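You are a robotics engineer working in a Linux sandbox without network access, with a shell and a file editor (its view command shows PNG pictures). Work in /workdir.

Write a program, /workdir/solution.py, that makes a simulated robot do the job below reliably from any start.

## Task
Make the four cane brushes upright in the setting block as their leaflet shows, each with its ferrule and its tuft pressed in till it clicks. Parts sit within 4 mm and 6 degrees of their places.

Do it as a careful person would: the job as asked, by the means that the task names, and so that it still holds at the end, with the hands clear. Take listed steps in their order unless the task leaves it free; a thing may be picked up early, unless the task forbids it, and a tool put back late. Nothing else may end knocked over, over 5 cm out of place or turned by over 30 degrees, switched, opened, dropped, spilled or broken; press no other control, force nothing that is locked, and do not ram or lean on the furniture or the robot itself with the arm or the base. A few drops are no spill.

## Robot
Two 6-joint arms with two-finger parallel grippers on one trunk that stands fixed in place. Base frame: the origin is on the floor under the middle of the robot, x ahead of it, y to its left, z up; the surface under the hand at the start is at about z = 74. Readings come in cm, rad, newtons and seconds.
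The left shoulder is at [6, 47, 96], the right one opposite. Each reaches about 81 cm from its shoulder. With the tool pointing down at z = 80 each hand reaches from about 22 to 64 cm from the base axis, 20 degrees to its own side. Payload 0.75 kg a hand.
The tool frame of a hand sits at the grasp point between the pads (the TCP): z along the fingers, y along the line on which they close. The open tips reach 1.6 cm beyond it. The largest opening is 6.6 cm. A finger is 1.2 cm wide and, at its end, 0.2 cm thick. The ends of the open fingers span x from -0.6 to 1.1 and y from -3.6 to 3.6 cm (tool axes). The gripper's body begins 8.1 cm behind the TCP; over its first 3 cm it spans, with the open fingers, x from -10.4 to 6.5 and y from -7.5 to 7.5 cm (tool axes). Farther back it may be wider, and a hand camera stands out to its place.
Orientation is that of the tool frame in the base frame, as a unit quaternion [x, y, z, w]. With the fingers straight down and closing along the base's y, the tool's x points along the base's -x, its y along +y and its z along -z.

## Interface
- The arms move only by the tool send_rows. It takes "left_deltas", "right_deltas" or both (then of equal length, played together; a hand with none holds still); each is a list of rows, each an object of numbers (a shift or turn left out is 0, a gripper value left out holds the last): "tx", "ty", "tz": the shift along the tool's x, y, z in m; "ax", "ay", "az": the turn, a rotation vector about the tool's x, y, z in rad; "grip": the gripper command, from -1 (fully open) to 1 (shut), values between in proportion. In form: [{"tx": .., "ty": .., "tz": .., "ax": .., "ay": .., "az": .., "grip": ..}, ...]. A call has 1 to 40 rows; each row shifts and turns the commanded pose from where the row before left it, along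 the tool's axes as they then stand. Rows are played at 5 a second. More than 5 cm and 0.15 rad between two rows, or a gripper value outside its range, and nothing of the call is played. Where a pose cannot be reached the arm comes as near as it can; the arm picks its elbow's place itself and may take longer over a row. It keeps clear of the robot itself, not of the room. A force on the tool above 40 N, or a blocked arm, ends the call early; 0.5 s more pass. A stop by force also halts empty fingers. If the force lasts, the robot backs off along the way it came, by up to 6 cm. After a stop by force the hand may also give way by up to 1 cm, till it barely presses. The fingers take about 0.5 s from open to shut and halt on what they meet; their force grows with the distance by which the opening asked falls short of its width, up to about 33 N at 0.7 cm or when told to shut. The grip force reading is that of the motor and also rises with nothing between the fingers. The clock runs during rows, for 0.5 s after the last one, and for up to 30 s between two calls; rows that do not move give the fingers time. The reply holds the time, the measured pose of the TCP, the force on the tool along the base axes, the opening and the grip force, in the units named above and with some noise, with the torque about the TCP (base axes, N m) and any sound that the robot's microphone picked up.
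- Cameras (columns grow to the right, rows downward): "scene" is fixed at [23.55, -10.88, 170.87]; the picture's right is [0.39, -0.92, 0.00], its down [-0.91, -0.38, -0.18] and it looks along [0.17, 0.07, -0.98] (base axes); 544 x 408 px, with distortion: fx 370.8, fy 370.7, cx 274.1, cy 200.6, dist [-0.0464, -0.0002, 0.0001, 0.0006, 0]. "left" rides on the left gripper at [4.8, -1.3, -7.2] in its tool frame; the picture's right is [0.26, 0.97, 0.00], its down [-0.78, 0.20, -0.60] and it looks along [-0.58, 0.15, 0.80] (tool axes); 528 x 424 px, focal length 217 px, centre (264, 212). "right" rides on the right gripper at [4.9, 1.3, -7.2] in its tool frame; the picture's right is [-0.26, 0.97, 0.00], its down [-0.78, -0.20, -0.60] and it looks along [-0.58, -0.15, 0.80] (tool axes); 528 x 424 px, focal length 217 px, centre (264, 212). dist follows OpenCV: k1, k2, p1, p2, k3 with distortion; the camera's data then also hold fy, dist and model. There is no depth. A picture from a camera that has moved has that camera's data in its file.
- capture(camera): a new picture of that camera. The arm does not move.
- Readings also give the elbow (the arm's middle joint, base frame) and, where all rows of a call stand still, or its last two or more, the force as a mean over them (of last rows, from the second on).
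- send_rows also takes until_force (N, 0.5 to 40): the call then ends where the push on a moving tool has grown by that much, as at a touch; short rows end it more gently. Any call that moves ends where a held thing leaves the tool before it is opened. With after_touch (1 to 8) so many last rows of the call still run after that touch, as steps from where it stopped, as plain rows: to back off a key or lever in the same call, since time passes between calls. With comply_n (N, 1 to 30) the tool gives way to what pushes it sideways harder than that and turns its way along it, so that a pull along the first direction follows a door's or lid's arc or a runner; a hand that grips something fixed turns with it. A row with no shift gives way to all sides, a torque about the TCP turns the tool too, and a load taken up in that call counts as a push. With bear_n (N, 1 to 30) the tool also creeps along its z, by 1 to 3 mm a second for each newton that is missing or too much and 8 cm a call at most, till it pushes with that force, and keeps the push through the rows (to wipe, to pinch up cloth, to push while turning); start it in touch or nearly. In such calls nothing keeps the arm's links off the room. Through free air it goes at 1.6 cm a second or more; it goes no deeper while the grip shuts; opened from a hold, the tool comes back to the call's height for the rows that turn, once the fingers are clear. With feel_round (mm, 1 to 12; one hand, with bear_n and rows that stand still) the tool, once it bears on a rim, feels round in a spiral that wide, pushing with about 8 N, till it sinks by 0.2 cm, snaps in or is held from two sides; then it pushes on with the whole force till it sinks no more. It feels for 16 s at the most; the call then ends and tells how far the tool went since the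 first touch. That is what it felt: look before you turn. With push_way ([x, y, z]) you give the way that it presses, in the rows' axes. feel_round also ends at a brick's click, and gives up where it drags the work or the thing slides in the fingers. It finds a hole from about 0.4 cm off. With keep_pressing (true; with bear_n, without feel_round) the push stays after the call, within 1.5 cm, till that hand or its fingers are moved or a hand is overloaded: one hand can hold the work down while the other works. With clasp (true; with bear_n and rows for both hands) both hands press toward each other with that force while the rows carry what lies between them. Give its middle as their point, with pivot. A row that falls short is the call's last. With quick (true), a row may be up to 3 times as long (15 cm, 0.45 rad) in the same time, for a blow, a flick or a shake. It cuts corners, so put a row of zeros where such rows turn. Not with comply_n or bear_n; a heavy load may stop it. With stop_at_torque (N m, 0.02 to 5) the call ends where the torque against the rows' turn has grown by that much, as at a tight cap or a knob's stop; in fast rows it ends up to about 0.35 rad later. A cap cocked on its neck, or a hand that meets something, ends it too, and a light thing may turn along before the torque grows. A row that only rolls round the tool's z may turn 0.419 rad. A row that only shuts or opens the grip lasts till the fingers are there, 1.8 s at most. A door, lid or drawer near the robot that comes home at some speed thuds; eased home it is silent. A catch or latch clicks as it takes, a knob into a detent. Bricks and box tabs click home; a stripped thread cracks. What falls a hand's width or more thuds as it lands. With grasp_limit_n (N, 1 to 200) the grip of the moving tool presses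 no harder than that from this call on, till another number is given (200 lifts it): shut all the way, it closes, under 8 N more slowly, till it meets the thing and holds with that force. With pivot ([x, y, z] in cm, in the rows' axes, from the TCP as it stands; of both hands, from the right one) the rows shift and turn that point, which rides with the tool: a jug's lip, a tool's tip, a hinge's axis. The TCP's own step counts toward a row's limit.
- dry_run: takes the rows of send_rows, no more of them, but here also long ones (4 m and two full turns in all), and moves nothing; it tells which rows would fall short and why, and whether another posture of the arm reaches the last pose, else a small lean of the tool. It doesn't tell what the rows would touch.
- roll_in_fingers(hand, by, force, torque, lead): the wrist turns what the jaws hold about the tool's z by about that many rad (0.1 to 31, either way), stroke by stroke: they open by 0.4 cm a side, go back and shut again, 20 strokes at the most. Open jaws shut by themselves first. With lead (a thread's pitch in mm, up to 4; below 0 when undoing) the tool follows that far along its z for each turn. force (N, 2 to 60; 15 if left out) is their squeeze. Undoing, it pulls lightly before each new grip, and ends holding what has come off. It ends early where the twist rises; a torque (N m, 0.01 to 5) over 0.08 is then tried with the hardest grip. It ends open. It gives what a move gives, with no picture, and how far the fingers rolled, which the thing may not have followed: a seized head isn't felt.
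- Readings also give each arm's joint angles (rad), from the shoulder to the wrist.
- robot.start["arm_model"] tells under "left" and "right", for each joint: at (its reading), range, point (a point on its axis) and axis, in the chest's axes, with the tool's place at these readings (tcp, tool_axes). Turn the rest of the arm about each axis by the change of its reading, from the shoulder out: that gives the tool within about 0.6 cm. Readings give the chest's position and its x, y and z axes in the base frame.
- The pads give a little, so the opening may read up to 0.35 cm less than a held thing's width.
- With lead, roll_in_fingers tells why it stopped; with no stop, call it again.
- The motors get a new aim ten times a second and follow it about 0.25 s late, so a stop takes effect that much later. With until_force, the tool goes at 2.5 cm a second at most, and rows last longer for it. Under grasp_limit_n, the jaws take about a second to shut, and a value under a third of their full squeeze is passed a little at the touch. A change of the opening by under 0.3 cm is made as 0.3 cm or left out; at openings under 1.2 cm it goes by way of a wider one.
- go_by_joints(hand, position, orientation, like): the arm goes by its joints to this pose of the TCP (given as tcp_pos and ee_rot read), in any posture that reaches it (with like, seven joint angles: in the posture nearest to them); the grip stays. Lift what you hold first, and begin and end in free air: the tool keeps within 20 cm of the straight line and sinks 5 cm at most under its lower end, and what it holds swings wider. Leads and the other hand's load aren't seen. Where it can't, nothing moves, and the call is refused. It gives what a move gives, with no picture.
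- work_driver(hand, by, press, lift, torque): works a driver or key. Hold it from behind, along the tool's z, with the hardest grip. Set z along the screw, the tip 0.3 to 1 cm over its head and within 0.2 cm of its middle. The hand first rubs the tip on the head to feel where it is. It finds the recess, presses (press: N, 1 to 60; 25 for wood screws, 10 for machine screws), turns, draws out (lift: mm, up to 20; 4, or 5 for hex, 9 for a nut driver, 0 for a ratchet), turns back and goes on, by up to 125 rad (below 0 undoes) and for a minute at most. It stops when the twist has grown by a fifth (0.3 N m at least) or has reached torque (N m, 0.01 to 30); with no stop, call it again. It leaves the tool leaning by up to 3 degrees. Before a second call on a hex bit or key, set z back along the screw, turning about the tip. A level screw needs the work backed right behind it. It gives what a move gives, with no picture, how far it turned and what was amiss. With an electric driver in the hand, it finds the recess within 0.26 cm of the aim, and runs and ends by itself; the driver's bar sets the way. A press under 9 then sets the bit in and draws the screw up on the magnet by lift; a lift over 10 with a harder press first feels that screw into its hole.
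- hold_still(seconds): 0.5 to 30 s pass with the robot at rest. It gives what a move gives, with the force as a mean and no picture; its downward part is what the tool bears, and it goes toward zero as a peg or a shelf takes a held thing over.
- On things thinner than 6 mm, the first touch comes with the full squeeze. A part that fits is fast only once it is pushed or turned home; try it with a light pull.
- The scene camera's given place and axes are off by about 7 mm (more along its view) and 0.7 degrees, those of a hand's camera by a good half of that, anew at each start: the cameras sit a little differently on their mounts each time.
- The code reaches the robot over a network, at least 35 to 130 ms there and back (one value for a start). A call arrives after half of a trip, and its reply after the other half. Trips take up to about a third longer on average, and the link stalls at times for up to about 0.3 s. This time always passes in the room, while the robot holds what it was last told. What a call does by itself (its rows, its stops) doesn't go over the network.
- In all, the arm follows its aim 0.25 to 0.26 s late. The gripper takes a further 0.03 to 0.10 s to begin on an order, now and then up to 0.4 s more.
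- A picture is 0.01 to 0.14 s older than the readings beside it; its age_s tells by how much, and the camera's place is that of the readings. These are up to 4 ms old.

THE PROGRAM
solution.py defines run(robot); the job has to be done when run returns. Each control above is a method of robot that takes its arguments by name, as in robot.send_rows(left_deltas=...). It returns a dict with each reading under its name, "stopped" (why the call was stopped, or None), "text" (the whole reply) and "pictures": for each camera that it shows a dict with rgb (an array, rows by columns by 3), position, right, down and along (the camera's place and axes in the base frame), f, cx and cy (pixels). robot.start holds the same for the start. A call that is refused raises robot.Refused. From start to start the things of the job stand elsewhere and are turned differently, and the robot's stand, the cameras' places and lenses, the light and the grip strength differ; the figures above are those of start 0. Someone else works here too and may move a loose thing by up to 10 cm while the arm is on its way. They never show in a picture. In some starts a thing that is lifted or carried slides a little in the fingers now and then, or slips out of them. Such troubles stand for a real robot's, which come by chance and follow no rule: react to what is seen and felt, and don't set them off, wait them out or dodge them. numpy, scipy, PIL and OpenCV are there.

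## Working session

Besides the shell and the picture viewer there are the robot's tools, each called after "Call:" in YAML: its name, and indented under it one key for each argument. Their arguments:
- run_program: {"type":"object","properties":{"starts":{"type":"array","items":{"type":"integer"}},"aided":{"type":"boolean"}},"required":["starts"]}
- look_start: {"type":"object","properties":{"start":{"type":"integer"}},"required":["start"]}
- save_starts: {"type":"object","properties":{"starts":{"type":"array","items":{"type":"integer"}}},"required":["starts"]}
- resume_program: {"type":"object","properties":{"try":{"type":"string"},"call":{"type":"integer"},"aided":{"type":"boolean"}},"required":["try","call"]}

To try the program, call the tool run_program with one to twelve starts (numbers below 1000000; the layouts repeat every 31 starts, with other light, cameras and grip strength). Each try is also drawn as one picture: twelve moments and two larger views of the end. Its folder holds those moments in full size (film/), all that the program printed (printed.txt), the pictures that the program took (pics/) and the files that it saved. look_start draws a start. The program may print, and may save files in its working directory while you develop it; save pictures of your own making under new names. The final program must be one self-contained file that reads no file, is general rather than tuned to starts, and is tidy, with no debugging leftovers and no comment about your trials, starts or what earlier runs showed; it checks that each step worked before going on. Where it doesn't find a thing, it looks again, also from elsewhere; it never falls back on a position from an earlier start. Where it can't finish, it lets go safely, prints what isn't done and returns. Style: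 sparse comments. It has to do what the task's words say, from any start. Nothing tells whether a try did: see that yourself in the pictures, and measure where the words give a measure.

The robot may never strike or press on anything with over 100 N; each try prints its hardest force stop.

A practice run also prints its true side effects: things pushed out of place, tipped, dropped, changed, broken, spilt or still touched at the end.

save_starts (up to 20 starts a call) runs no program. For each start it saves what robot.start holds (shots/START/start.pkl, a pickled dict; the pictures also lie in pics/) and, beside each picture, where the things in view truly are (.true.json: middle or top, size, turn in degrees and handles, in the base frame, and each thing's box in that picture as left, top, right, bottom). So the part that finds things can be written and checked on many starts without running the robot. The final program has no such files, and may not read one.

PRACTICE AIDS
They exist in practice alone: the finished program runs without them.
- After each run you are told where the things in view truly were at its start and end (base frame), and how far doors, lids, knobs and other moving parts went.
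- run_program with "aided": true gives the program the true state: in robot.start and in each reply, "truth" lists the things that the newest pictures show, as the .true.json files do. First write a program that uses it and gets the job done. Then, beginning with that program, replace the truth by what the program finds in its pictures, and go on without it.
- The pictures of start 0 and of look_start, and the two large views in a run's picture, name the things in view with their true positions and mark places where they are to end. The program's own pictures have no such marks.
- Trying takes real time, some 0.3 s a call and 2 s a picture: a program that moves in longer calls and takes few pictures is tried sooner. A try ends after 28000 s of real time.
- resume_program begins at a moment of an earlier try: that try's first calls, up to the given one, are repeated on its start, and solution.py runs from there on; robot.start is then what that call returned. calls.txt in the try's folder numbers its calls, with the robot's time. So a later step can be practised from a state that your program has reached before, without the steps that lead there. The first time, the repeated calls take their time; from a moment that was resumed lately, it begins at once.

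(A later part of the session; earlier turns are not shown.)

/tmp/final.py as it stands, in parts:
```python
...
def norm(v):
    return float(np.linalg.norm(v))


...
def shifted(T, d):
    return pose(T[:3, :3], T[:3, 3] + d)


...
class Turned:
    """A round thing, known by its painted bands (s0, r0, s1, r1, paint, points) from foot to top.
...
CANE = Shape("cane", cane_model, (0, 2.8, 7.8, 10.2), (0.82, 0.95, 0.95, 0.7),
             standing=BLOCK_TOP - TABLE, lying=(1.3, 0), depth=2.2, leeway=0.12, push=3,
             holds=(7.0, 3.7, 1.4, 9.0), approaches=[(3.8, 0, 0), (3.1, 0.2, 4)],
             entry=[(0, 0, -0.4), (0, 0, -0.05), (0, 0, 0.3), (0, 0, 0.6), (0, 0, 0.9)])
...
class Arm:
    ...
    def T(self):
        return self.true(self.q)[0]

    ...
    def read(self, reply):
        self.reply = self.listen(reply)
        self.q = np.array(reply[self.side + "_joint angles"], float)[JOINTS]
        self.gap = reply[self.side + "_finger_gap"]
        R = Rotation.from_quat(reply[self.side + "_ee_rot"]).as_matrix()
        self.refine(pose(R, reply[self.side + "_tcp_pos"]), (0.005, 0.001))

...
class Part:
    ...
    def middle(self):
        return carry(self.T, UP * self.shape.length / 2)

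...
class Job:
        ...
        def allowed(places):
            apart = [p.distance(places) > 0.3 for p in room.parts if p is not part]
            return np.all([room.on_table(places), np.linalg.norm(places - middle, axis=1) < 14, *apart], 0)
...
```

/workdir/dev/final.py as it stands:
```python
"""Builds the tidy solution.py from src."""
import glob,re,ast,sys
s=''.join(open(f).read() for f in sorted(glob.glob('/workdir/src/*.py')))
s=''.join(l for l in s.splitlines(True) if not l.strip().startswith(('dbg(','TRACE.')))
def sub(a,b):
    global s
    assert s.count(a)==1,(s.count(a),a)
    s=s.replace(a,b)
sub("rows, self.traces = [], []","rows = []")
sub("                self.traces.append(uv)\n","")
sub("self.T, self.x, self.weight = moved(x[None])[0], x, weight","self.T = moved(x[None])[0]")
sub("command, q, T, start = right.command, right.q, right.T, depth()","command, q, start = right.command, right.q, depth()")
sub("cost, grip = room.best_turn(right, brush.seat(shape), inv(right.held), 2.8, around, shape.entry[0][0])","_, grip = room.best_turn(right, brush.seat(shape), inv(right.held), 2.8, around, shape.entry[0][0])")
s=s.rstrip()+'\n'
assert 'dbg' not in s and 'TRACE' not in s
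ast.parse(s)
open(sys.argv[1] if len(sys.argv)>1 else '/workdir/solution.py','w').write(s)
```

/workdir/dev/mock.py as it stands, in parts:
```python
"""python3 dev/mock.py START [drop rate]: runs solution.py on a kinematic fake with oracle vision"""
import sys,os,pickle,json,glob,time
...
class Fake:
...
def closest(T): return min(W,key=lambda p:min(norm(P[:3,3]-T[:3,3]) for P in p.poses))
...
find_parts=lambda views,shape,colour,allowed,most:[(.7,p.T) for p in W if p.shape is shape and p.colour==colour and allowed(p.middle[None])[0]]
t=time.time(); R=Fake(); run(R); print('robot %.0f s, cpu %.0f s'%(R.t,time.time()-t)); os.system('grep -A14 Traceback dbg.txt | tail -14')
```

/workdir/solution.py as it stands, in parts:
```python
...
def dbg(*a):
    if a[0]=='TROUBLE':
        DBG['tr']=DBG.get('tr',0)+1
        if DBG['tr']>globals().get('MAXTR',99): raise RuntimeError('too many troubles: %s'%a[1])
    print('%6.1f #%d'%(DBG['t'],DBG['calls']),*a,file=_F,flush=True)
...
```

```bash
cd /workdir && python3 - <<'EOF'
s=open('dev/mock.py').read()
s=s.replace("t=time.time(); R=Fake()","""if len(sys.argv)>3:
    _ii=Job.is_intact; done=[]
    def ii(self,b):
        if not done:
            done.append(1); k=0
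            for p in W:
                if abs(p.T[1,3]-b.hole[1])<1 and p.shape is not CANE:
                    p.T=shifted(p.shape.stances[0],[45-6*k,-8,0]); k+=1; print('knocked',p,p.T[:3,3])
        return _ii(self,b)
    Job.is_intact=ii
    Turned.presence=lambda s,v,T:(.6*any(norm(P[:3,3]-T[:3,3])<.3 for P in closest(T).poses),1)
    find_parts=lambda views,shape,colour,allowed,most:[(.7,p.T) for p in W if p.shape is shape and p.colour==colour and allowed(p.middle[None])[0] and p.T[0,3]<59]
t=time.time(); R=Fake()""")
open('dev/mock.py','w').write(s)
EOF
python3 dev/final.py && (python3 -W ignore dev/mock.py 3 0 k > /tmp/m3.txt 2>&1 & python3 -W ignore dev/mock.py 9 > /tmp/m5.txt 2>&1; wait); uniq -c /tmp/m3.txt | cut -c1-150; cat /tmp/m5.txt
```

```text
      6 Trouble with the red brush: no flax tuft is to be found.
      6 Trouble with the black brush: no pine tuft is to be found.
      6 Trouble with the red brush: no flax tuft is to be found.
      6 Trouble with the black brush: no pine tuft is to be found.
      1 knocked ferrule [45. -8. 74.]
      1 The ferrule has come off the red brush.
      6 Trouble with the red brush: no flax tuft is to be found.
      6 Trouble with the black brush: no pine tuft is to be found.
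      6 Trouble with the red brush: no flax tuft is to be found.
      6 Trouble with the black brush: no pine tuft is to be found.
      1 Not done: the tuft of the red brush, the tuft of the black brush.
      1 robot 7128 s, cpu 164 s
grep: dbg.txt: No such file or directory
All four brushes are made.
robot 1182 s, cpu 54 s
```

```bash
cd /workdir && sed -i 's/and p.T\[0,3\]<59\]/and not (abs(p.T[0,3]-60.7)<.5 and -19<p.T[1,3]<3)]/' dev/mock.py && python3 -W ignore dev/mock.py 3 0 k > /tmp/m3.txt 2>&1; uniq -c /tmp/m3.txt | cut -c1-150; diff old/final_039.py solution.py
```

```text
      1 knocked ferrule [45. -8. 74.]
      1 knocked flax tuft [39.  -8.  74.8]
      1 The flax tuft has come off the red brush.
      1 The ferrule has come off the red brush.
      1 All four brushes are made.
      1 robot 1432 s, cpu 49 s
1288,1289c1288,1292
<     def measure_held(self, arm, view):
<         """Where the part lies in the fingers: about as it was taken, unless it has slid or swung round."""
---
>     def measure_held(self, arm, view, free=True):
>         """Where the part lies in the fingers: about as it was taken, unless it has slid or swung round.
> 
>         A swing is only looked for in free air, as a socket hides the part's foot.
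>         """
1305c1308
<         if merit(fits[best]) < doubtful:
---
>         if free and merit(fits[best]) < doubtful:
1317c1320
<             return None
---
>             raise NoWay(f"no place to look at the {brush.colour} brush from")
1446c1449
<     def align(self, brush, earlier, slides, helped):
---
>     def align(self, brush, earlier, slides, helped, high=False):
1459c1462
<         self.measure_held(right, own)
---
>         self.measure_held(right, own, free=high)
1466c1469
<         if helped:
---
>         if helped and not high:
1503c1506
<             found = self.align(brush, views, slides, helped and height < HOVER)
---
>             found = self.align(brush, views, slides, helped, height == HOVER)
1598c1601,1602
<                     arm.straight(shifted(arm.T, 4 * UP - 1.5 * heading(bearing(arm.T[:3, 2]))), 0.3, rest=1)
---
>                     back = 0 if arm.part else 1.5
>                     arm.straight(shifted(arm.T, 4 * UP - back * heading(bearing(arm.T[:3, 2]))), 0.3, rest=1)
1664a1669,1677
>     def is_intact(self, brush):
>         """Looks at the brush once more, and strikes off the parts that are no longer on it."""
>         count = len(brush.parts)
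>         with self.taking_trouble("the last check"):
>             while brush.parts and self.inspect(brush, brush.parts[-1].shape) is None:
>                 print(f"The {brush.parts[-1]} has come off the {brush.colour} brush.")
>                 brush.parts.pop().fixed, self.room.stale = False, True
>         return len(brush.parts) == count
> 
1670,1678c1683,1689
<         for step, shape in enumerate(SHAPES):
<             for brush in 2 * sorted(self.brushes, key=lambda b: self.nearness(b, shape)):
<                 if len(brush.parts) == step:
<                     self.fit_part(brush, shape)
<         for brush in self.brushes:
<             with self.taking_trouble("the last check"):
<                 if len(brush.parts) == len(SHAPES) and self.inspect(brush, TUFT) is None:
<                     brush.parts.pop().fixed = False
<                     self.fit_part(brush, TUFT)
---
>         for _ in range(2):
>             for step, shape in enumerate(SHAPES):
>                 for brush in 2 * sorted(self.brushes, key=lambda b: self.nearness(b, shape)):
>                     if len(brush.parts) == step:
>                         self.fit_part(brush, shape)
>             if all([self.is_intact(brush) for brush in self.brushes]):
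>                 break
```

Call:
run_program:
  starts: [129,130,131,132,133,134,135,136,137,138,139,153]
  aided: false

```text
start 129: the program ran to its end; ended at 1477 s after 927 calls; force stops 0; side effects: none; picture: runs/041_start129/film.png
truly, at the start (base frame, cm): red-bound cane middle [54.1, 16.7, 75.5], turned -169.0 degrees; copper ferrule middle [43.3, -0.6, 74.9], turned -96.0 degrees; blue-bound cane middle [45.0, 15.1, 75.5], turned -169.0 degrees; copper ferrule middle [52.9, 4.0, 74.9], turned -57.0 degrees; black-bound cane middle [58.6, 17.4, 75.5], turned -169.0 degrees; copper ferrule middle [53.4, -7.8, 74.9], turned -75.0 degrees; white-bound cane middle [49.5, 15.9, 75.5], turned -169.0 degrees; copper ferrule middle [51.3, -17.5, 74.9], turned -63.0 degrees; flax tuft middle [45.4, -26.1, 79.0], turned -97.0 degrees; iris leaf tuft middle [35.1, -24.9, 79.0], turned -97.0 degrees; pine needle tuft middle [50.6, -26.8, 79.0], turned -97.0 degrees; coconut fibre tuft middle [40.2, -25.5, 79.0], turned -97.0 degrees; cane rest middle [51.6, 16.2, 74.6], turned -80.0 degrees; tuft holder middle [42.8, -25.8, 75.1], turned -97.0 degrees
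truly, at the end (base frame, cm): red-bound cane middle [60.7, 1.1, 79.7], turned -147.0 degrees; copper ferrule middle [60.7, 1.1, 83.9], turned -96.0 degrees; blue-bound cane middle [60.7, -4.9, 79.7], turned -101.0 degrees; copper ferrule middle [60.7, -11.0, 83.9], turned -73.0 degrees; black-bound cane middle [60.7, -11.0, 79.7], turned -66.0 degrees; copper ferrule middle [60.7, -17.0, 83.9], turned -70.0 degrees; white-bound cane middle [60.7, -17.0, 79.7], turned -70.0 degrees; copper ferrule middle [60.7, -4.9, 83.9], turned -13.0 degrees; flax tuft middle [60.7, 1.1, 87.7], turned -85.0 degrees; iris leaf tuft middle [60.7, -4.9, 87.7], turned -94.0 degrees; pine needle tuft middle [60.7, -11.0, 87.7], turned -89.0 degrees; coconut fibre tuft middle [60.7, -17.0, 87.7], turned -57.0 degrees; tuft holder middle [42.6, -25.9, 75.1], turned -97.0 degrees; black thumb nut middle [45.2, -46.1, 74.8], turned -90.0 degrees; black thumb nut middle [50.8, -46.1, 74.8], turned -90.0 degrees; black thumb nut middle [45.2, -51.5, 74.8], turned -90.0 degrees
All four brushes are made.

start 130: the program ran to its end; ended at 1666 s after 1005 calls; force stops 0; side effects: none; picture: runs/041_start130/film.png
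truly, at the start (base frame, cm): red-bound cane middle [57.0, 19.3, 75.5], turned -173.0 degrees; copper ferrule middle [52.1, 3.7, 74.9], turned -123.0 degrees; blue-bound cane middle [47.9, 18.3, 75.5], turned -173.0 degrees; copper ferrule middle [50.6, -3.1, 74.9], turned -70.0 degrees; black-bound cane middle [61.6, 19.9, 75.5], turned -173.0 degrees; copper ferrule middle [43.5, -11.9, 74.9], turned -94.0 degrees; white-bound cane middle [52.4, 18.8, 75.5], turned -173.0 degrees; copper ferrule middle [44.2, -3.4, 74.9], turned -84.0 degrees; flax tuft middle [44.8, -26.5, 79.0], turned -110.0 degrees; iris leaf tuft middle [35.1, -22.9, 79.0], turned -110.0 degrees; pine needle tuft middle [49.7, -28.3, 79.0], turned -110.0 degrees; coconut fibre tuft middle [39.9, -24.7, 79.0], turned -110.0 degrees; cane rest middle [54.5, 19.1, 74.6], turned -83.0 degrees; tuft holder middle [42.4, -25.6, 75.1], turned -110.0 degrees
truly, at the end (base frame, cm): red-bound cane middle [60.7, 1.0, 79.7], turned -128.0 degrees; copper ferrule middle [60.7, -17.0, 83.9], turned -91.0 degrees; blue-bound cane middle [60.7, -5.0, 79.7], turned -84.0 degrees; copper ferrule middle [60.7, -11.0, 83.9], turned -94.0 degrees; black-bound cane middle [60.7, -11.0, 79.7], turned -76.0 degrees; copper ferrule middle [60.7, 1.0, 83.9], turned -46.0 degrees; white-bound cane middle [60.7, -17.0, 79.7], turned -82.0 degrees; copper ferrule middle [60.7, -5.0, 83.9], turned -93.0 degrees; flax tuft middle [60.7, 1.0, 87.7], turned -122.0 degrees; iris leaf tuft middle [60.7, -5.0, 87.7], turned -79.0 degrees; pine needle tuft middle [60.7, -11.0, 87.7], turned -103.0 degrees; coconut fibre tuft middle [60.7, -17.0, 87.7], turned -45.0 degrees; tuft holder middle [42.0, -25.8, 75.1],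 turned -110.0 degrees; black thumb nut middle [45.2, -46.1, 74.8], turned -90.0 degrees; black thumb nut middle [50.8, -46.1, 74.8], turned -90.0 degrees; black thumb nut middle [45.2, -51.5, 74.8], turned -90.0 degrees
Trouble with the white brush: the ferrule is not where it was.
Trouble with the white brush: the ferrule had to be moved first.
All four brushes are made.

start 131: the program ran to its end; ended at 1851 s after 1191 calls; force stops 0; side effects: none; picture: runs/041_start131/film.png
truly, at the start (base frame, cm): red-bound cane middle [47.4, 14.4, 75.5], turned 171.0 degrees; copper ferrule middle [54.2, 2.8, 74.9], turned -67.0 degrees; blue-bound cane middle [38.4, 16.0, 75.5], turned 171.0 degrees; copper ferrule middle [49.0, -5.3, 74.9], turned -67.0 degrees; black-bound cane middle [52.0, 13.6, 75.5], turned 171.0 degrees; copper ferrule middle [53.2, -3.4, 74.9], turned -112.0 degrees; white-bound cane middle [42.9, 15.2, 75.5], turned 171.0 degrees; copper ferrule middle [60.1, -27.3, 74.9], turned -126.0 degrees; flax tuft middle [47.3, -26.9, 79.0], turned -67.0 degrees; iris leaf tuft middle [37.7, -31.0, 79.0], turned -67.0 degrees; pine needle tuft middle [52.1, -24.9, 79.0], turned -67.0 degrees; coconut fibre tuft middle [42.5, -29.0, 79.0], turned -67.0 degrees; cane rest middle [45.0, 14.8, 74.6], turned -100.0 degrees; tuft holder middle [44.9, -27.9, 75.1], turned -67.0 degrees; black thumb nut middle [45.2, -46.1, 74.8], turned -90.0 degrees; black thumb nut middle [50.8, -46.1, 74.8], turned -90.0 degrees
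truly, at the end (base frame, cm): red-bound cane middle [60.7, 1.0, 79.7], turned -140.0 degrees; copper ferrule middle [60.7, -11.0, 83.9], turned -83.0 degrees; blue-bound cane middle [60.7, -5.0, 79.7], turned -68.0 degrees; copper ferrule middle [60.7, 1.0, 83.9], turned -52.0 degrees; black-bound cane middle [60.7, -11.0, 79.7], turned -65.0 degrees; copper ferrule middle [60.7, -5.0, 83.9], turned -111.0 degrees; white-bound cane middle [60.7, -17.0, 79.7], turned -69.0 degrees; copper ferrule middle [60.7, -17.0, 83.9], turned 163.0 degrees; flax tuft middle [60.7, 1.0, 87.7], turned -77.0 degrees; iris leaf tuft middle [60.7, -5.0, 87.7], turned -70.0 degrees; pine needle tuft middle [60.7, -11.0, 87.7], turned -110.0 degrees; coconut fibre tuft middle [60.7, -17.0, 87.7], turned -10.0 degrees; tuft holder middle [45.0, -28.2, 75.1], turned -67.0 degrees; black thumb nut middle [45.2, -46.1, 74.8], turned -90.0 degrees; black thumb nut middle [50.8, -46.1, 74.8], turned -90.0 degrees; cane rest middle [44.4, 15.1, 74.6], turned -99.0 degrees
All four brushes are made.

start 132: the program ran to its end; ended at 1683 s after 1027 calls; force stops 0; side effects: none; picture: runs/041_start132/film.png
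truly, at the start (base frame, cm): red-bound cane middle [50.2, 13.9, 75.5], turned 158.0 degrees; copper ferrule middle [45.5, 3.1, 74.9], turned -62.0 degrees; blue-bound cane middle [41.7, 17.6, 75.5], turned 158.0 degrees; copper ferrule middle [45.0, -1.0, 74.9], turned -60.0 degrees; black-bound cane middle [54.4, 12.1, 75.5], turned 158.0 degrees; copper ferrule middle [52.1, -10.4, 74.9], turned -114.0 degrees; white-bound cane middle [45.9, 15.8, 75.5], turned 158.0 degrees; copper ferrule middle [45.1, -8.4, 74.9], turned -54.0 degrees; flax tuft middle [65.2, -35.9, 79.0], turned -111.0 degrees; iris leaf tuft middle [55.5, -32.1, 79.0], turned -111.0 degrees; pine needle tuft middle [70.1, -37.7, 79.0], turned -111.0 degrees; coconut fibre tuft middle [60.4, -34.0, 79.0], turned -111.0 degrees; cane rest middle [47.8, 14.9, 74.6], turned -113.0 degrees; black thumb nut middle [45.2, -46.1, 74.8], turned -90.0 degrees; tuft holder middle [62.8, -34.9, 75.1], turned -111.0 degrees; black thumb nut middle [50.8, -46.1, 74.8], turned -90.0 degrees
truly, at the end (base frame, cm): red-bound cane middle [60.7, 1.0, 79.7], turned -123.0 degrees; copper ferrule middle [60.6, -11.0, 83.9], turned -45.0 degrees; blue-bound cane middle [60.7, -5.0, 79.7], turned -146.0 degrees; copper ferrule middle [60.7, -4.9, 83.9], turned -69.0 degrees; black-bound cane middle [60.7, -11.0, 79.7], turned -68.0 degrees; copper ferrule middle [60.7, -17.0, 83.9], turned -132.0 degrees; white-bound cane middle [60.7, -17.0, 79.7], turned -113.0 degrees; copper ferrule middle [60.7, 1.1, 83.9], turned -43.0 degrees; flax tuft middle [60.7, 1.0, 87.7], turned -68.0 degrees; iris leaf tuft middle [60.7, -5.0, 87.7], turned -104.0 degrees; pine needle tuft middle [60.7, -11.0, 87.7],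 turned -86.0 degrees; coconut fibre tuft middle [60.7, -17.0, 87.7], turned -67.0 degrees; black thumb nut middle [45.2, -46.1, 74.8], turned -90.0 degrees; black thumb nut middle [50.8, -46.1, 74.8], turned -90.0 degrees; black thumb nut middle [45.2, -51.5, 74.8], turned -90.0 degrees; cane rest middle [47.7, 15.0, 74.6], turned -113.0 degrees
All four brushes are made.

start 133: the program ran to its end; ended at 1678 s after 1113 calls; force stops 0; side effects: none; picture: runs/041_start133/film.png
truly, at the start (base frame, cm): red-bound cane middle [52.6, 15.4, 75.5], turned 158.0 degrees; copper ferrule middle [53.5, -0.1, 74.9], turned -82.0 degrees; blue-bound cane middle [44.1, 19.0, 75.5], turned 158.0 degrees; copper ferrule middle [50.4, -6.7, 74.9], turned -111.0 degrees; black-bound cane middle [56.8, 13.7, 75.5], turned 158.0 degrees; copper ferrule middle [53.5, -16.8, 74.9], turned -91.0 degrees; white-bound cane middle [48.4, 17.2, 75.5], turned 158.0 degrees; copper ferrule middle [47.2, -13.7, 74.9], turned -94.0 degrees; flax tuft middle [57.0, -30.0, 79.0], turned -94.0 degrees; iris leaf tuft middle [46.7, -29.2, 79.0], turned -94.0 degrees; pine needle tuft middle [62.2, -30.3, 79.0], turned -94.0 degrees; coconut fibre tuft middle [51.8, -29.6, 79.0], turned -94.0 degrees; cane rest middle [50.3, 16.4, 74.6], turned -113.0 degrees; tuft holder middle [54.4, -29.8, 75.1], turned -94.0 degrees; black thumb nut middle [45.2, -46.1, 74.8], turned -90.0 degrees
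truly, at the end (base frame, cm): red-bound cane middle [60.7, 1.0, 79.7], turned -136.0 degrees; copper ferrule middle [60.7, -10.9, 83.9], turned -92.0 degrees; blue-bound cane middle [60.7, -5.0, 79.7], turned -119.0 degrees; copper ferrule middle [60.7, -4.9, 83.9], turned -111.0 degrees; black-bound cane middle [60.7, -11.0, 79.7], turned -61.0 degrees; copper ferrule middle [60.7, -17.0, 83.9], turned -95.0 degrees; white-bound cane middle [60.7, -17.0, 79.7], turned -106.0 degrees; copper ferrule middle [60.7, 1.1, 83.9], turned -78.0 degrees; flax tuft middle [60.7, 1.0, 87.7], turned -68.0 degrees; iris leaf tuft middle [60.7, -5.0, 87.7], turned -78.0 degrees; pine needle tuft middle [60.7, -11.0, 87.7], turned -75.0 degrees; coconut fibre tuft middle [60.7, -17.0, 87.7], turned -53.0 degrees; black thumb nut middle [45.2, -46.1, 74.8], turned -90.0 degrees; black thumb nut middle [50.8, -46.1, 74.8], turned -90.0 degrees; black thumb nut middle [45.2, -51.5, 74.8], turned -90.0 degrees; tuft holder middle [53.9, -29.9, 75.1], turned -93.0 degrees
Trouble with the black brush: the left hand does not get to its place.
Trouble with the black brush: the black cane has shifted in the fingers.
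Trouble with the white brush: the white cane has shifted in the fingers.
All four brushes are made.

start 134: the program ran to its end; ended at 1512 s after 907 calls; force stops 0; side effects: none; picture: runs/041_start134/film.png
truly, at the start (base frame, cm): red-bound cane middle [55.1, 15.7, 75.5], turned -144.0 degrees; copper ferrule middle [49.1, 1.3, 74.9], turned -123.0 degrees; blue-bound cane middle [47.5, 10.5, 75.5], turned -144.0 degrees; copper ferrule middle [44.9, -6.7, 74.9], turned -97.0 degrees; black-bound cane middle [58.9, 18.4, 75.5], turned -144.0 degrees; copper ferrule middle [49.7, -3.0, 74.9], turned -95.0 degrees; white-bound cane middle [51.3, 13.1, 75.5], turned -144.0 degrees; copper ferrule middle [44.9, -11.8, 74.9], turned -105.0 degrees; flax tuft middle [46.8, -29.9, 79.0], turned -102.0 degrees; iris leaf tuft middle [36.6, -27.7, 79.0], turned -102.0 degrees; pine needle tuft middle [51.9, -31.0, 79.0], turned -102.0 degrees; coconut fibre tuft middle [41.7, -28.8, 79.0], turned -102.0 degrees; tuft holder middle [44.2, -29.3, 75.1], turned -102.0 degrees; cane rest middle [53.0, 14.3, 74.6], turned -55.0 degrees; black thumb nut middle [45.2, -46.1, 74.8], turned -90.0 degrees; black thumb nut middle [50.8, -46.1, 74.8], turned -90.0 degrees
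truly, at the end (base frame, cm): red-bound cane middle [60.7, 1.0, 79.7], turned -138.0 degrees; copper ferrule middle [60.7, -11.0, 83.9], turned -132.0 degrees; blue-bound cane middle [60.7, -5.0, 79.7], turned -81.0 degrees; copper ferrule middle [60.8, -4.9, 83.9], turned -111.0 degrees; black-bound cane middle [60.7, -11.0, 79.7], turned -68.0 degrees; copper ferrule middle [60.7, -16.9, 83.9], turned -90.0 degrees; white-bound cane middle [60.7, -17.0, 79.7], turned -73.0 degrees; copper ferrule middle [60.7, 1.1, 83.9], turned -88.0 degrees; flax tuft middle [60.7, 1.0, 87.7], turned -90.0 degrees; iris leaf tuft middle [60.7, -5.0, 87.7], turned -82.0 degrees; pine needle tuft middle [60.7, -11.0, 87.7], turned -100.0 degrees; coconut fibre tuft middle [60.7, -17.0, 87.7], turned -46.0 degrees; tuft holder middle [44.0, -29.3, 75.1], turned -102.0 degrees; black thumb nut middle [45.2, -46.1, 74.8], turned -90.0 degrees; black thumb nut middle [50.8, -46.1, 74.8], turned -90.0 degrees; black thumb nut middle [45.2, -51.5, 74.8], turned -90.0 degrees
All four brushes are made.

start 135: the program ran to its end; ended at 1555 s after 965 calls; force stops 0; side effects: none; picture: runs/041_start135/film.png
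truly, at the start (base frame, cm): red-bound cane middle [49.4, 16.3, 75.5], turned -173.0 degrees; copper ferrule middle [44.6, 2.3, 74.9], turned -51.0 degrees; blue-bound cane middle [40.2, 15.2, 75.5], turned -173.0 degrees; copper ferrule middle [51.4, 2.3, 74.9], turned -77.0 degrees; black-bound cane middle [53.9, 16.8, 75.5], turned -173.0 degrees; copper ferrule middle [54.0, -1.8, 74.9], turned -98.0 degrees; white-bound cane middle [44.8, 15.8, 75.5], turned -173.0 degrees; copper ferrule middle [50.9, -7.1, 74.9], turned -112.0 degrees; flax tuft middle [47.0, -22.6, 79.0], turned -78.0 degrees; iris leaf tuft middle [36.8, -24.8, 79.0], turned -78.0 degrees; pine needle tuft middle [52.0, -21.6, 79.0], turned -78.0 degrees; coconut fibre tuft middle [41.9, -23.7, 79.0], turned -78.0 degrees; tuft holder middle [44.4, -23.2, 75.1], turned -78.0 degrees; cane rest middle [46.9, 16.0, 74.6], turned -84.0 degrees; black thumb nut middle [45.2, -46.1, 74.8], turned -90.0 degrees
truly, at the end (base frame, cm): red-bound cane middle [60.7, 1.0, 79.7], turned -149.0 degrees; copper ferrule middle [60.7, 1.1, 83.9], turned -44.0 degrees; blue-bound cane middle [60.7, -5.0, 79.7], turned -110.0 degrees; copper ferrule middle [60.7, -11.0, 83.9], turned -78.0 degrees; black-bound cane middle [60.7, -11.0, 79.7], turned -64.0 degrees; copper ferrule middle [60.7, -17.0, 83.9], turned -95.0 degrees; white-bound cane middle [60.7, -17.0, 79.7], turned -85.0 degrees; copper ferrule middle [60.8, -5.0, 83.9], turned -113.0 degrees; flax tuft middle [60.7, 1.0, 87.7], turned -69.0 degrees; iris leaf tuft middle [60.7, -5.0, 87.7], turned -86.0 degrees; pine needle tuft middle [60.7, -11.0, 87.7], turned -85.0 degrees; coconut fibre tuft middle [60.7, -17.0, 87.7], turned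 2.0 degrees; tuft holder middle [44.4, -23.0, 75.1], turned -78.0 degrees; black thumb nut middle [45.2, -46.1, 74.8], turned -90.0 degrees; black thumb nut middle [50.8, -46.1, 74.8], turned -90.0 degrees; black thumb nut middle [45.2, -51.5, 74.8], turned -90.0 degrees
All four brushes are made.

start 136: the program ran to its end; ended at 1559 s after 982 calls; force stops 0; side effects: none; picture: runs/041_start136/film.png
truly, at the start (base frame, cm): red-bound cane middle [56.0, 16.5, 75.5], turned -153.0 degrees; copper ferrule middle [46.3, 0.6, 74.9], turned -112.0 degrees; blue-bound cane middle [47.7, 12.4, 75.5], turned -153.0 degrees; copper ferrule middle [46.9, -4.6, 74.9], turned -61.0 degrees; black-bound cane middle [60.1, 18.6, 75.5], turned -153.0 degrees; copper ferrule middle [46.4, -12.2, 74.9], turned -103.0 degrees; white-bound cane middle [51.9, 14.5, 75.5], turned -153.0 degrees; copper ferrule middle [49.5, -17.8, 74.9], turned -97.0 degrees; flax tuft middle [54.8, -27.2, 79.0], turned -77.0 degrees; iris leaf tuft middle [44.7, -29.6, 79.0], turned -77.0 degrees; pine needle tuft middle [59.9, -26.0, 79.0], turned -77.0 degrees; coconut fibre tuft middle [49.8, -28.4, 79.0], turned -77.0 degrees; tuft holder middle [52.3, -27.8, 75.1], turned -77.0 degrees; black thumb nut middle [45.2, -46.1, 74.8], turned -90.0 degrees; cane rest middle [53.7, 15.4, 74.6], turned -63.0 degrees; black thumb nut middle [45.2, -51.5, 74.8], turned -90.0 degrees
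truly, at the end (base frame, cm): red-bound cane middle [60.7, 1.0, 79.7], turned -141.0 degrees; copper ferrule middle [60.8, -5.0, 83.9], turned -130.0 degrees; blue-bound cane middle [60.7, -5.0, 79.7], turned -142.0 degrees; copper ferrule middle [60.7, -11.0, 83.9], turned -83.0 degrees; black-bound cane middle [60.7, -11.0, 79.7], turned -82.0 degrees; copper ferrule middle [60.7, 1.1, 83.9], turned -102.0 degrees; white-bound cane middle [60.7, -17.0, 79.7], turned -72.0 degrees; copper ferrule middle [60.7, -17.0, 83.9], turned -89.0 degrees; flax tuft middle [60.7, 1.0, 87.7], turned -60.0 degrees; iris leaf tuft middle [60.7, -5.0, 87.7], turned -68.0 degrees; pine needle tuft middle [60.7, -11.0, 87.7], turned -135.0 degrees; coconut fibre tuft middle [60.7, -17.0, 87.7], turned -76.0 degrees; black thumb nut middle [45.2, -46.1, 74.8], turned -90.0 degrees; tuft holder middle [52.1, -27.7, 75.1], turned -77.0 degrees; black thumb nut middle [50.8, -46.1, 74.8], turned -90.0 degrees; black thumb nut middle [45.2, -51.5, 74.8], turned -90.0 degrees
Trouble with the red brush: the red cane has shifted in the fingers.
Trouble with the red brush: the red cane had to be moved first.
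All four brushes are made.

start 137: the program ran to its end; ended at 1581 s after 947 calls; force stops 0; side effects: none; picture: runs/041_start137/film.png
truly, at the start (base frame, cm): red-bound cane middle [56.1, 20.4, 75.5], turned -160.0 degrees; copper ferrule middle [54.0, -7.1, 74.9], turned -60.0 degrees; blue-bound cane middle [47.4, 17.4, 75.5], turned -160.0 degrees; copper ferrule middle [45.8, 1.0, 74.9], turned -89.0 degrees; black-bound cane middle [60.4, 21.9, 75.5], turned -160.0 degrees; copper ferrule middle [46.6, -4.0, 74.9], turned -122.0 degrees; white-bound cane middle [51.7, 18.9, 75.5], turned -160.0 degrees; copper ferrule middle [46.1, -12.3, 74.9], turned -81.0 degrees; flax tuft middle [55.6, -25.2, 79.0], turned -88.0 degrees; iris leaf tuft middle [45.2, -25.5, 79.0], turned -88.0 degrees; pine needle tuft middle [60.8, -25.1, 79.0], turned -88.0 degrees; coconut fibre tuft middle [50.4, -25.4, 79.0], turned -88.0 degrees; tuft holder middle [53.0, -25.3, 75.1], turned -88.0 degrees; cane rest middle [53.7, 19.5, 74.6], turned -71.0 degrees; black thumb nut middle [45.2, -46.1, 74.8], turned -90.0 degrees
truly, at the end (base frame, cm): red-bound cane middle [60.7, 1.1, 79.7], turned -169.0 degrees; copper ferrule middle [60.7, -16.9, 83.9], turned -55.0 degrees; blue-bound cane middle [60.7, -5.0, 79.7], turned -168.0 degrees; copper ferrule middle [60.8, 1.1, 83.9], turned -81.0 degrees; black-bound cane middle [60.7, -11.0, 79.7], turned -113.0 degrees; copper ferrule middle [60.7, -10.9, 83.9], turned -137.0 degrees; white-bound cane middle [60.7, -17.0, 79.7], turned -84.0 degrees; copper ferrule middle [60.7, -5.0, 83.9], turned -81.0 degrees; flax tuft middle [60.7, 1.1, 87.7], turned -64.0 degrees; iris leaf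 tuft middle [60.7, -5.0, 87.7], turned -80.0 degrees; pine needle tuft middle [60.7, -11.0, 87.7], turned -138.0 degrees; coconut fibre tuft middle [60.7, -17.0, 87.7], turned -87.0 degrees; black thumb nut middle [45.2, -46.1, 74.8], turned -90.0 degrees; tuft holder middle [52.7, -25.4, 75.1], turned -88.0 degrees; black thumb nut middle [50.8, -46.1, 74.8], turned -90.0 degrees; black thumb nut middle [45.2, -51.5, 74.8], turned -90.0 degrees
All four brushes are made.

start 138: the program ran to its end; ended at 1575 s after 988 calls; force stops 0; side effects: none; picture: runs/041_start138/film.png
truly, at the start (base frame, cm): red-bound cane middle [54.5, 16.0, 75.5], turned -152.0 degrees; copper ferrule middle [45.1, 1.4, 74.9], turned -59.0 degrees; blue-bound cane middle [46.4, 11.8, 75.5], turned -152.0 degrees; copper ferrule middle [53.1, 2.3, 74.9], turned -129.0 degrees; black-bound cane middle [58.6, 18.2, 75.5], turned -152.0 degrees; copper ferrule middle [48.2, -10.8, 74.9], turned -90.0 degrees; white-bound cane middle [50.5, 13.9, 75.5], turned -152.0 degrees; copper ferrule middle [48.6, -15.2, 74.9], turned -100.0 degrees; flax tuft middle [59.9, -27.0, 79.0], turned -99.0 degrees; iris leaf tuft middle [49.6, -25.4, 79.0], turned -99.0 degrees; pine needle tuft middle [65.0, -27.8, 79.0], turned -99.0 degrees; coconut fibre tuft middle [54.7, -26.2, 79.0], turned -99.0 degrees; cane rest middle [52.3, 14.9, 74.6], turned -62.0 degrees; brass bearing block middle [44.9, -68.0, 75.1], turned -99.0 degrees; brass bearing block middle [50.7, -68.0, 75.1], turned -87.0 degrees; brass bearing block middle [44.9, -57.0, 75.1], turned -91.0 degrees
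truly, at the end (base frame, cm): red-bound cane middle [60.7, 1.0, 79.7], turned -120.0 degrees; copper ferrule middle [60.7, 1.0, 83.9], turned -51.0 degrees; blue-bound cane middle [60.7, -5.0, 79.7], turned -78.0 degrees; copper ferrule middle [60.7, -17.0, 83.9], turned -154.0 degrees; black-bound cane middle [60.7, -11.0, 79.7], turned -86.0 degrees; copper ferrule middle [60.8, -4.9, 83.9], turned -92.0 degrees; white-bound cane middle [60.7, -17.0, 79.7], turned -115.0 degrees; copper ferrule middle [60.7, -10.9, 83.9], turned -109.0 degrees; flax tuft middle [60.7, 1.0, 87.7], turned -154.0 degrees; iris leaf tuft middle [60.7, -5.0, 87.7], turned -82.0 degrees; pine needle tuft middle [60.7, -11.0, 87.7], turned -142.0 degrees; coconut fibre tuft middle [60.7, -17.0, 87.7], turned -67.0 degrees; black thumb nut middle [45.2, -46.1, 74.8], turned -90.0 degrees; black thumb nut middle [50.8, -46.1, 74.8], turned -90.0 degrees; black thumb nut middle [45.2, -51.5, 74.8], turned -90.0 degrees; tuft holder middle [57.2, -26.8, 75.1], turned -98.0 degrees
All four brushes are made.

start 139: the program ran to its end; ended at 1538 s after 940 calls; force stops 0; side effects: none; picture: runs/041_start139/film.png
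truly, at the start (base frame, cm): red-bound cane middle [52.3, 11.3, 75.5], turned 145.0 degrees; copper ferrule middle [51.9, -0.1, 74.9], turned -65.0 degrees; blue-bound cane middle [44.8, 16.6, 75.5], turned 145.0 degrees; copper ferrule middle [43.5, -6.0, 74.9], turned -73.0 degrees; black-bound cane middle [56.0, 8.6, 75.5], turned 145.0 degrees; copper ferrule middle [51.2, -4.4, 74.9], turned -76.0 degrees; white-bound cane middle [48.6, 14.0, 75.5], turned 145.0 degrees; copper ferrule middle [54.0, -18.9, 74.9], turned -56.0 degrees; flax tuft middle [55.6, -30.1, 79.0], turned -109.0 degrees; iris leaf tuft middle [45.8, -26.8, 79.0], turned -109.0 degrees; pine needle tuft middle [60.5, -31.8, 79.0], turned -109.0 degrees; coconut fibre tuft middle [50.7, -28.5, 79.0], turned -109.0 degrees; cane rest middle [50.3, 12.8, 74.6], turned -126.0 degrees; tuft holder middle [53.2, -29.3, 75.1], turned -109.0 degrees; black thumb nut middle [45.2, -46.1, 74.8], turned -90.0 degrees
truly, at the end (base frame, cm): red-bound cane middle [60.7, 1.0, 79.7], turned -138.0 degrees; copper ferrule middle [60.7, -11.0, 83.9], turned -88.0 degrees; blue-bound cane middle [60.7, -5.0, 79.7], turned -124.0 degrees; copper ferrule middle [60.7, 1.0, 83.9], turned -82.0 degrees; black-bound cane middle [60.7, -11.0, 79.7], turned -130.0 degrees; copper ferrule middle [60.7, -5.0, 83.9], turned -93.0 degrees; white-bound cane middle [60.7, -17.0, 79.7], turned -92.0 degrees; copper ferrule middle [60.7, -17.0, 83.9], turned -36.0 degrees; flax tuft middle [60.7, 1.0, 87.7], turned -86.0 degrees; iris leaf tuft middle [60.7, -5.0, 87.7], turned -90.0 degrees; pine needle tuft middle [60.7, -11.0, 87.7], turned -105.0 degrees; coconut fibre tuft middle [60.7, -17.0, 87.7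], turned -60.0 degrees; black thumb nut middle [45.2, -46.1, 74.8], turned -90.0 degrees; tuft holder middle [52.6, -29.2, 75.1], turned -108.0 degrees; black thumb nut middle [50.8, -46.1, 74.8], turned -90.0 degrees; black thumb nut middle [45.2, -51.5, 74.8], turned -90.0 degrees
All four brushes are made.

start 153: the program ran to its end; ended at 1704 s after 1061 calls; force stops 0; side effects: none; picture: runs/041_start153/film.png
truly, at the start (base frame, cm): red-bound cane middle [54.5, 13.8, 75.5], turned 180.0 degrees; copper ferrule middle [42.0, -1.9, 74.9], turned -128.0 degrees; blue-bound cane middle [45.3, 14.0, 75.5], turned 180.0 degrees; copper ferrule middle [52.3, 3.2, 74.9], turned -84.0 degrees; black-bound cane middle [59.1, 13.8, 75.5], turned 180.0 degrees; copper ferrule middle [50.3, -11.9, 74.9], turned -59.0 degrees; white-bound cane middle [49.9, 13.9, 75.5], turned 180.0 degrees; copper ferrule middle [50.4, -5.4, 74.9], turned -80.0 degrees; flax tuft middle [55.1, -32.6, 79.0], turned -63.0 degrees; iris leaf tuft middle [45.8, -37.2, 79.0], turned -63.0 degrees; pine needle tuft middle [59.7, -30.3, 79.0], turned -63.0 degrees; coconut fibre tuft middle [50.4, -34.9, 79.0], turned -63.0 degrees; cane rest middle [52.0, 13.9, 74.6], turned -91.0 degrees; tuft holder middle [52.7, -33.8, 75.1], turned -63.0 degrees
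truly, at the end (base frame, cm): red-bound cane middle [60.7, 1.0, 79.7], turned -131.0 degrees; copper ferrule middle [60.7, 1.0, 83.9], turned -124.0 degrees; blue-bound cane middle [60.7, -5.0, 79.7], turned -141.0 degrees; copper ferrule middle [60.7, -16.9, 83.9], turned -105.0 degrees; black-bound cane middle [60.7, -11.0, 79.7], turned -85.0 degrees; copper ferrule middle [60.7, -5.0, 83.9], turned -52.0 degrees; white-bound cane middle [60.7, -17.0, 79.7], turned -103.0 degrees; copper ferrule middle [60.7, -11.0, 83.9], turned -85.0 degrees; flax tuft middle [60.7, 1.0, 87.7], turned -26.0 degrees; iris leaf tuft middle [60.7, -5.0, 87.7], turned -96.0 degrees; pine needle tuft middle [60.7, -11.0, 87.7], turned -105.0 degrees; coconut fibre tuft middle [60.7, -17.0, 87.7], turned -84.0 degrees; black thumb nut middle [45.2, -46.1, 74.8], turned -90.0 degrees; tuft holder middle [52.2, -33.9, 75.1], turned -64.0 degrees; black thumb nut middle [50.8, -46.1, 74.8], turned -90.0 degrees; black thumb nut middle [45.2, -51.5, 74.8], turned -90.0 degrees
All four brushes are made.
```

```bash
cd /workdir && cp solution.py old/final_041.py && rm -rf old/src_041 && cp -r src old/src_041 && for d in runs/041_*; do cmp -s $d/solution.py solution.py && s=same || s=DIFF; echo "$d $s snaps=$(grep -c snap $d/calls.txt) thuds=$(grep -ci thud $d/calls.txt) stopped=$(grep -ci stopped $d/calls.txt)"; done; sed -n '1,3p;500,502p' runs/041_start133/calls.txt | cut -c1-220; ls runs/041_start133; grep -nE "dbg|TRACE|open\(|truth|pickle|imwrite|savez|\.save|start [0-9]" solution.py | head
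```

```text
runs/041_start129 same snaps=0 thuds=0 stopped=0
runs/041_start130 same snaps=0 thuds=0 stopped=0
runs/041_start131 same snaps=0 thuds=0 stopped=0
runs/041_start132 same snaps=0 thuds=0 stopped=0
runs/041_start133 same snaps=0 thuds=0 stopped=0
runs/041_start134 same snaps=0 thuds=0 stopped=0
runs/041_start135 same snaps=0 thuds=0 stopped=0
runs/041_start136 same snaps=0 thuds=0 stopped=0
runs/041_start137 same snaps=0 thuds=0 stopped=0
runs/041_start138 same snaps=0 thuds=0 stopped=0
runs/041_start139 same snaps=0 thuds=0 stopped=0
runs/041_start153 same snaps=0 thuds=0 stopped=0
1 1.4 s go_by_joints
2 2.8 s go_by_joints
3 2.8 s capture
500 756.4 s capture
501 757.5 s capture
502 759.5 s send_rows
calls.txt
film
film.png
pics
printed.txt
solution.py
```

View /workdir/runs/041_start133/film.png

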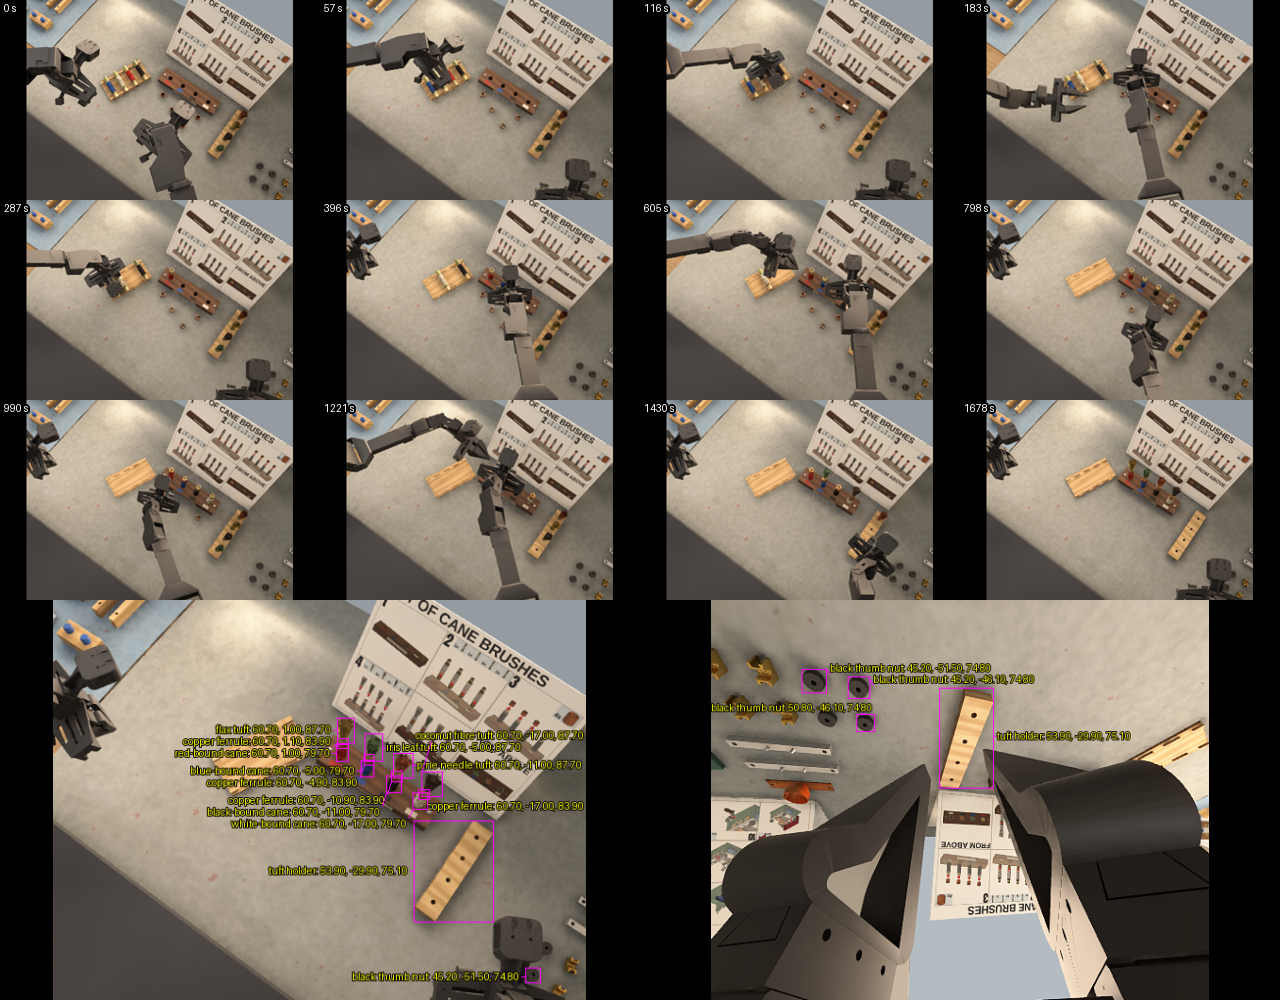

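```bash
cd /workdir && python3 - <<'EOF'
import glob,collections
c=collections.Counter(); bad=[]
for f in sorted(glob.glob('runs/03[46]_*/dbg.txt')):
    cur=None; last={}
    for l in open(f):
        w=l.split()
        if '=====' in w: i=w.index('====='); cur=(w[i+1],w[i+2])
        if 'PRESSED' in w: last[cur]=last.get(cur,False) or w[w.index('PRESSED')+1]=='True'
    for k,v in last.items():
        c[k[0],v]+=1
        if k[0]=='tuft' and not v: bad.append((f,k))
print(dict(c)); print(bad)
EOF
python3 -m pyflakes solution.py 2>&1 | head; awk 'length>140' solution.py | wc -l; wc -l solution.py; grep -nE '^\s*#|  # ' solution.py | cut -c1-170; sed -n 1,22p solution.py
```

```text
{('cane', False): 92, ('ferrule', False): 92, ('tuft', True): 91, ('tuft', False): 1}
[('runs/034_start97/dbg.txt', ('tuft', 'black'))]
python3.13: No module named pyflakes
0
1701 solution.py
17:# Lengths are in cm. Poses are 4 x 4 matrices. A part's axis points from its foot to its top.
101:# ---------------------------------------------------------------- pictures
252:            # Blur and glints make an outline look a pixel fatter or thinner; that is a seventh unknown.
265:# ---------------------------------------------------------------- what things look like
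335:# Brightness, redness and yellowness as logarithms relative to the table, then the spread of each.
494:# ---------------------------------------------------------------- arms
501:# Joint offsets, sag of three joints, turn and shift of the tool, shift of the arm's foot.
676:    # ---- motion
797:# ---------------------------------------------------------------- finding things
887:# ---------------------------------------------------------------- keeping clear
1089:# ---------------------------------------------------------------- the job
1091:# Where the hands look from: place in the block's frame, yaw and pitch. The second list reaches farther out.
1097:# Where the left hand, and mirrored the right one, waits while the scene camera looks.
1099:# Where to try a socket again, in leeways ahead and to the left.
1125:    # ---- moving
1173:    # ---- seeing
1325:    # ---- taking and leaving
1447:    # ---- putting in
1588:    # ---- the whole
"""Makes four cane brushes in the setting block: first the canes, then the ferrules, then the tufts.

The left hand lifts each cane and passes it upright to the right hand, which puts all parts in. Things are found by
fitting their outlines to the pictures, and the block serves as the landmark that corrects the arms' readings.
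"""
import contextlib
import copy
import functools
import itertools

import cv2
import numpy as np
from scipy.optimize import nnls
from scipy.spatial import cKDTree
from scipy.spatial.transform import Rotation

# Lengths are in cm. Poses are 4 x 4 matrices. A part's axis points from its foot to its top.
UP = np.array([0.0, 0.0, 1.0])
TABLE = 74.0
BLOCK_TOP = TABLE + 2.8
HOLES = (9.0, 3.0, -3.0, -9.0)
TUFT_FOR = {"red": "flax", "blue": "iris", "black": "pine", "white": "coconut"}
```

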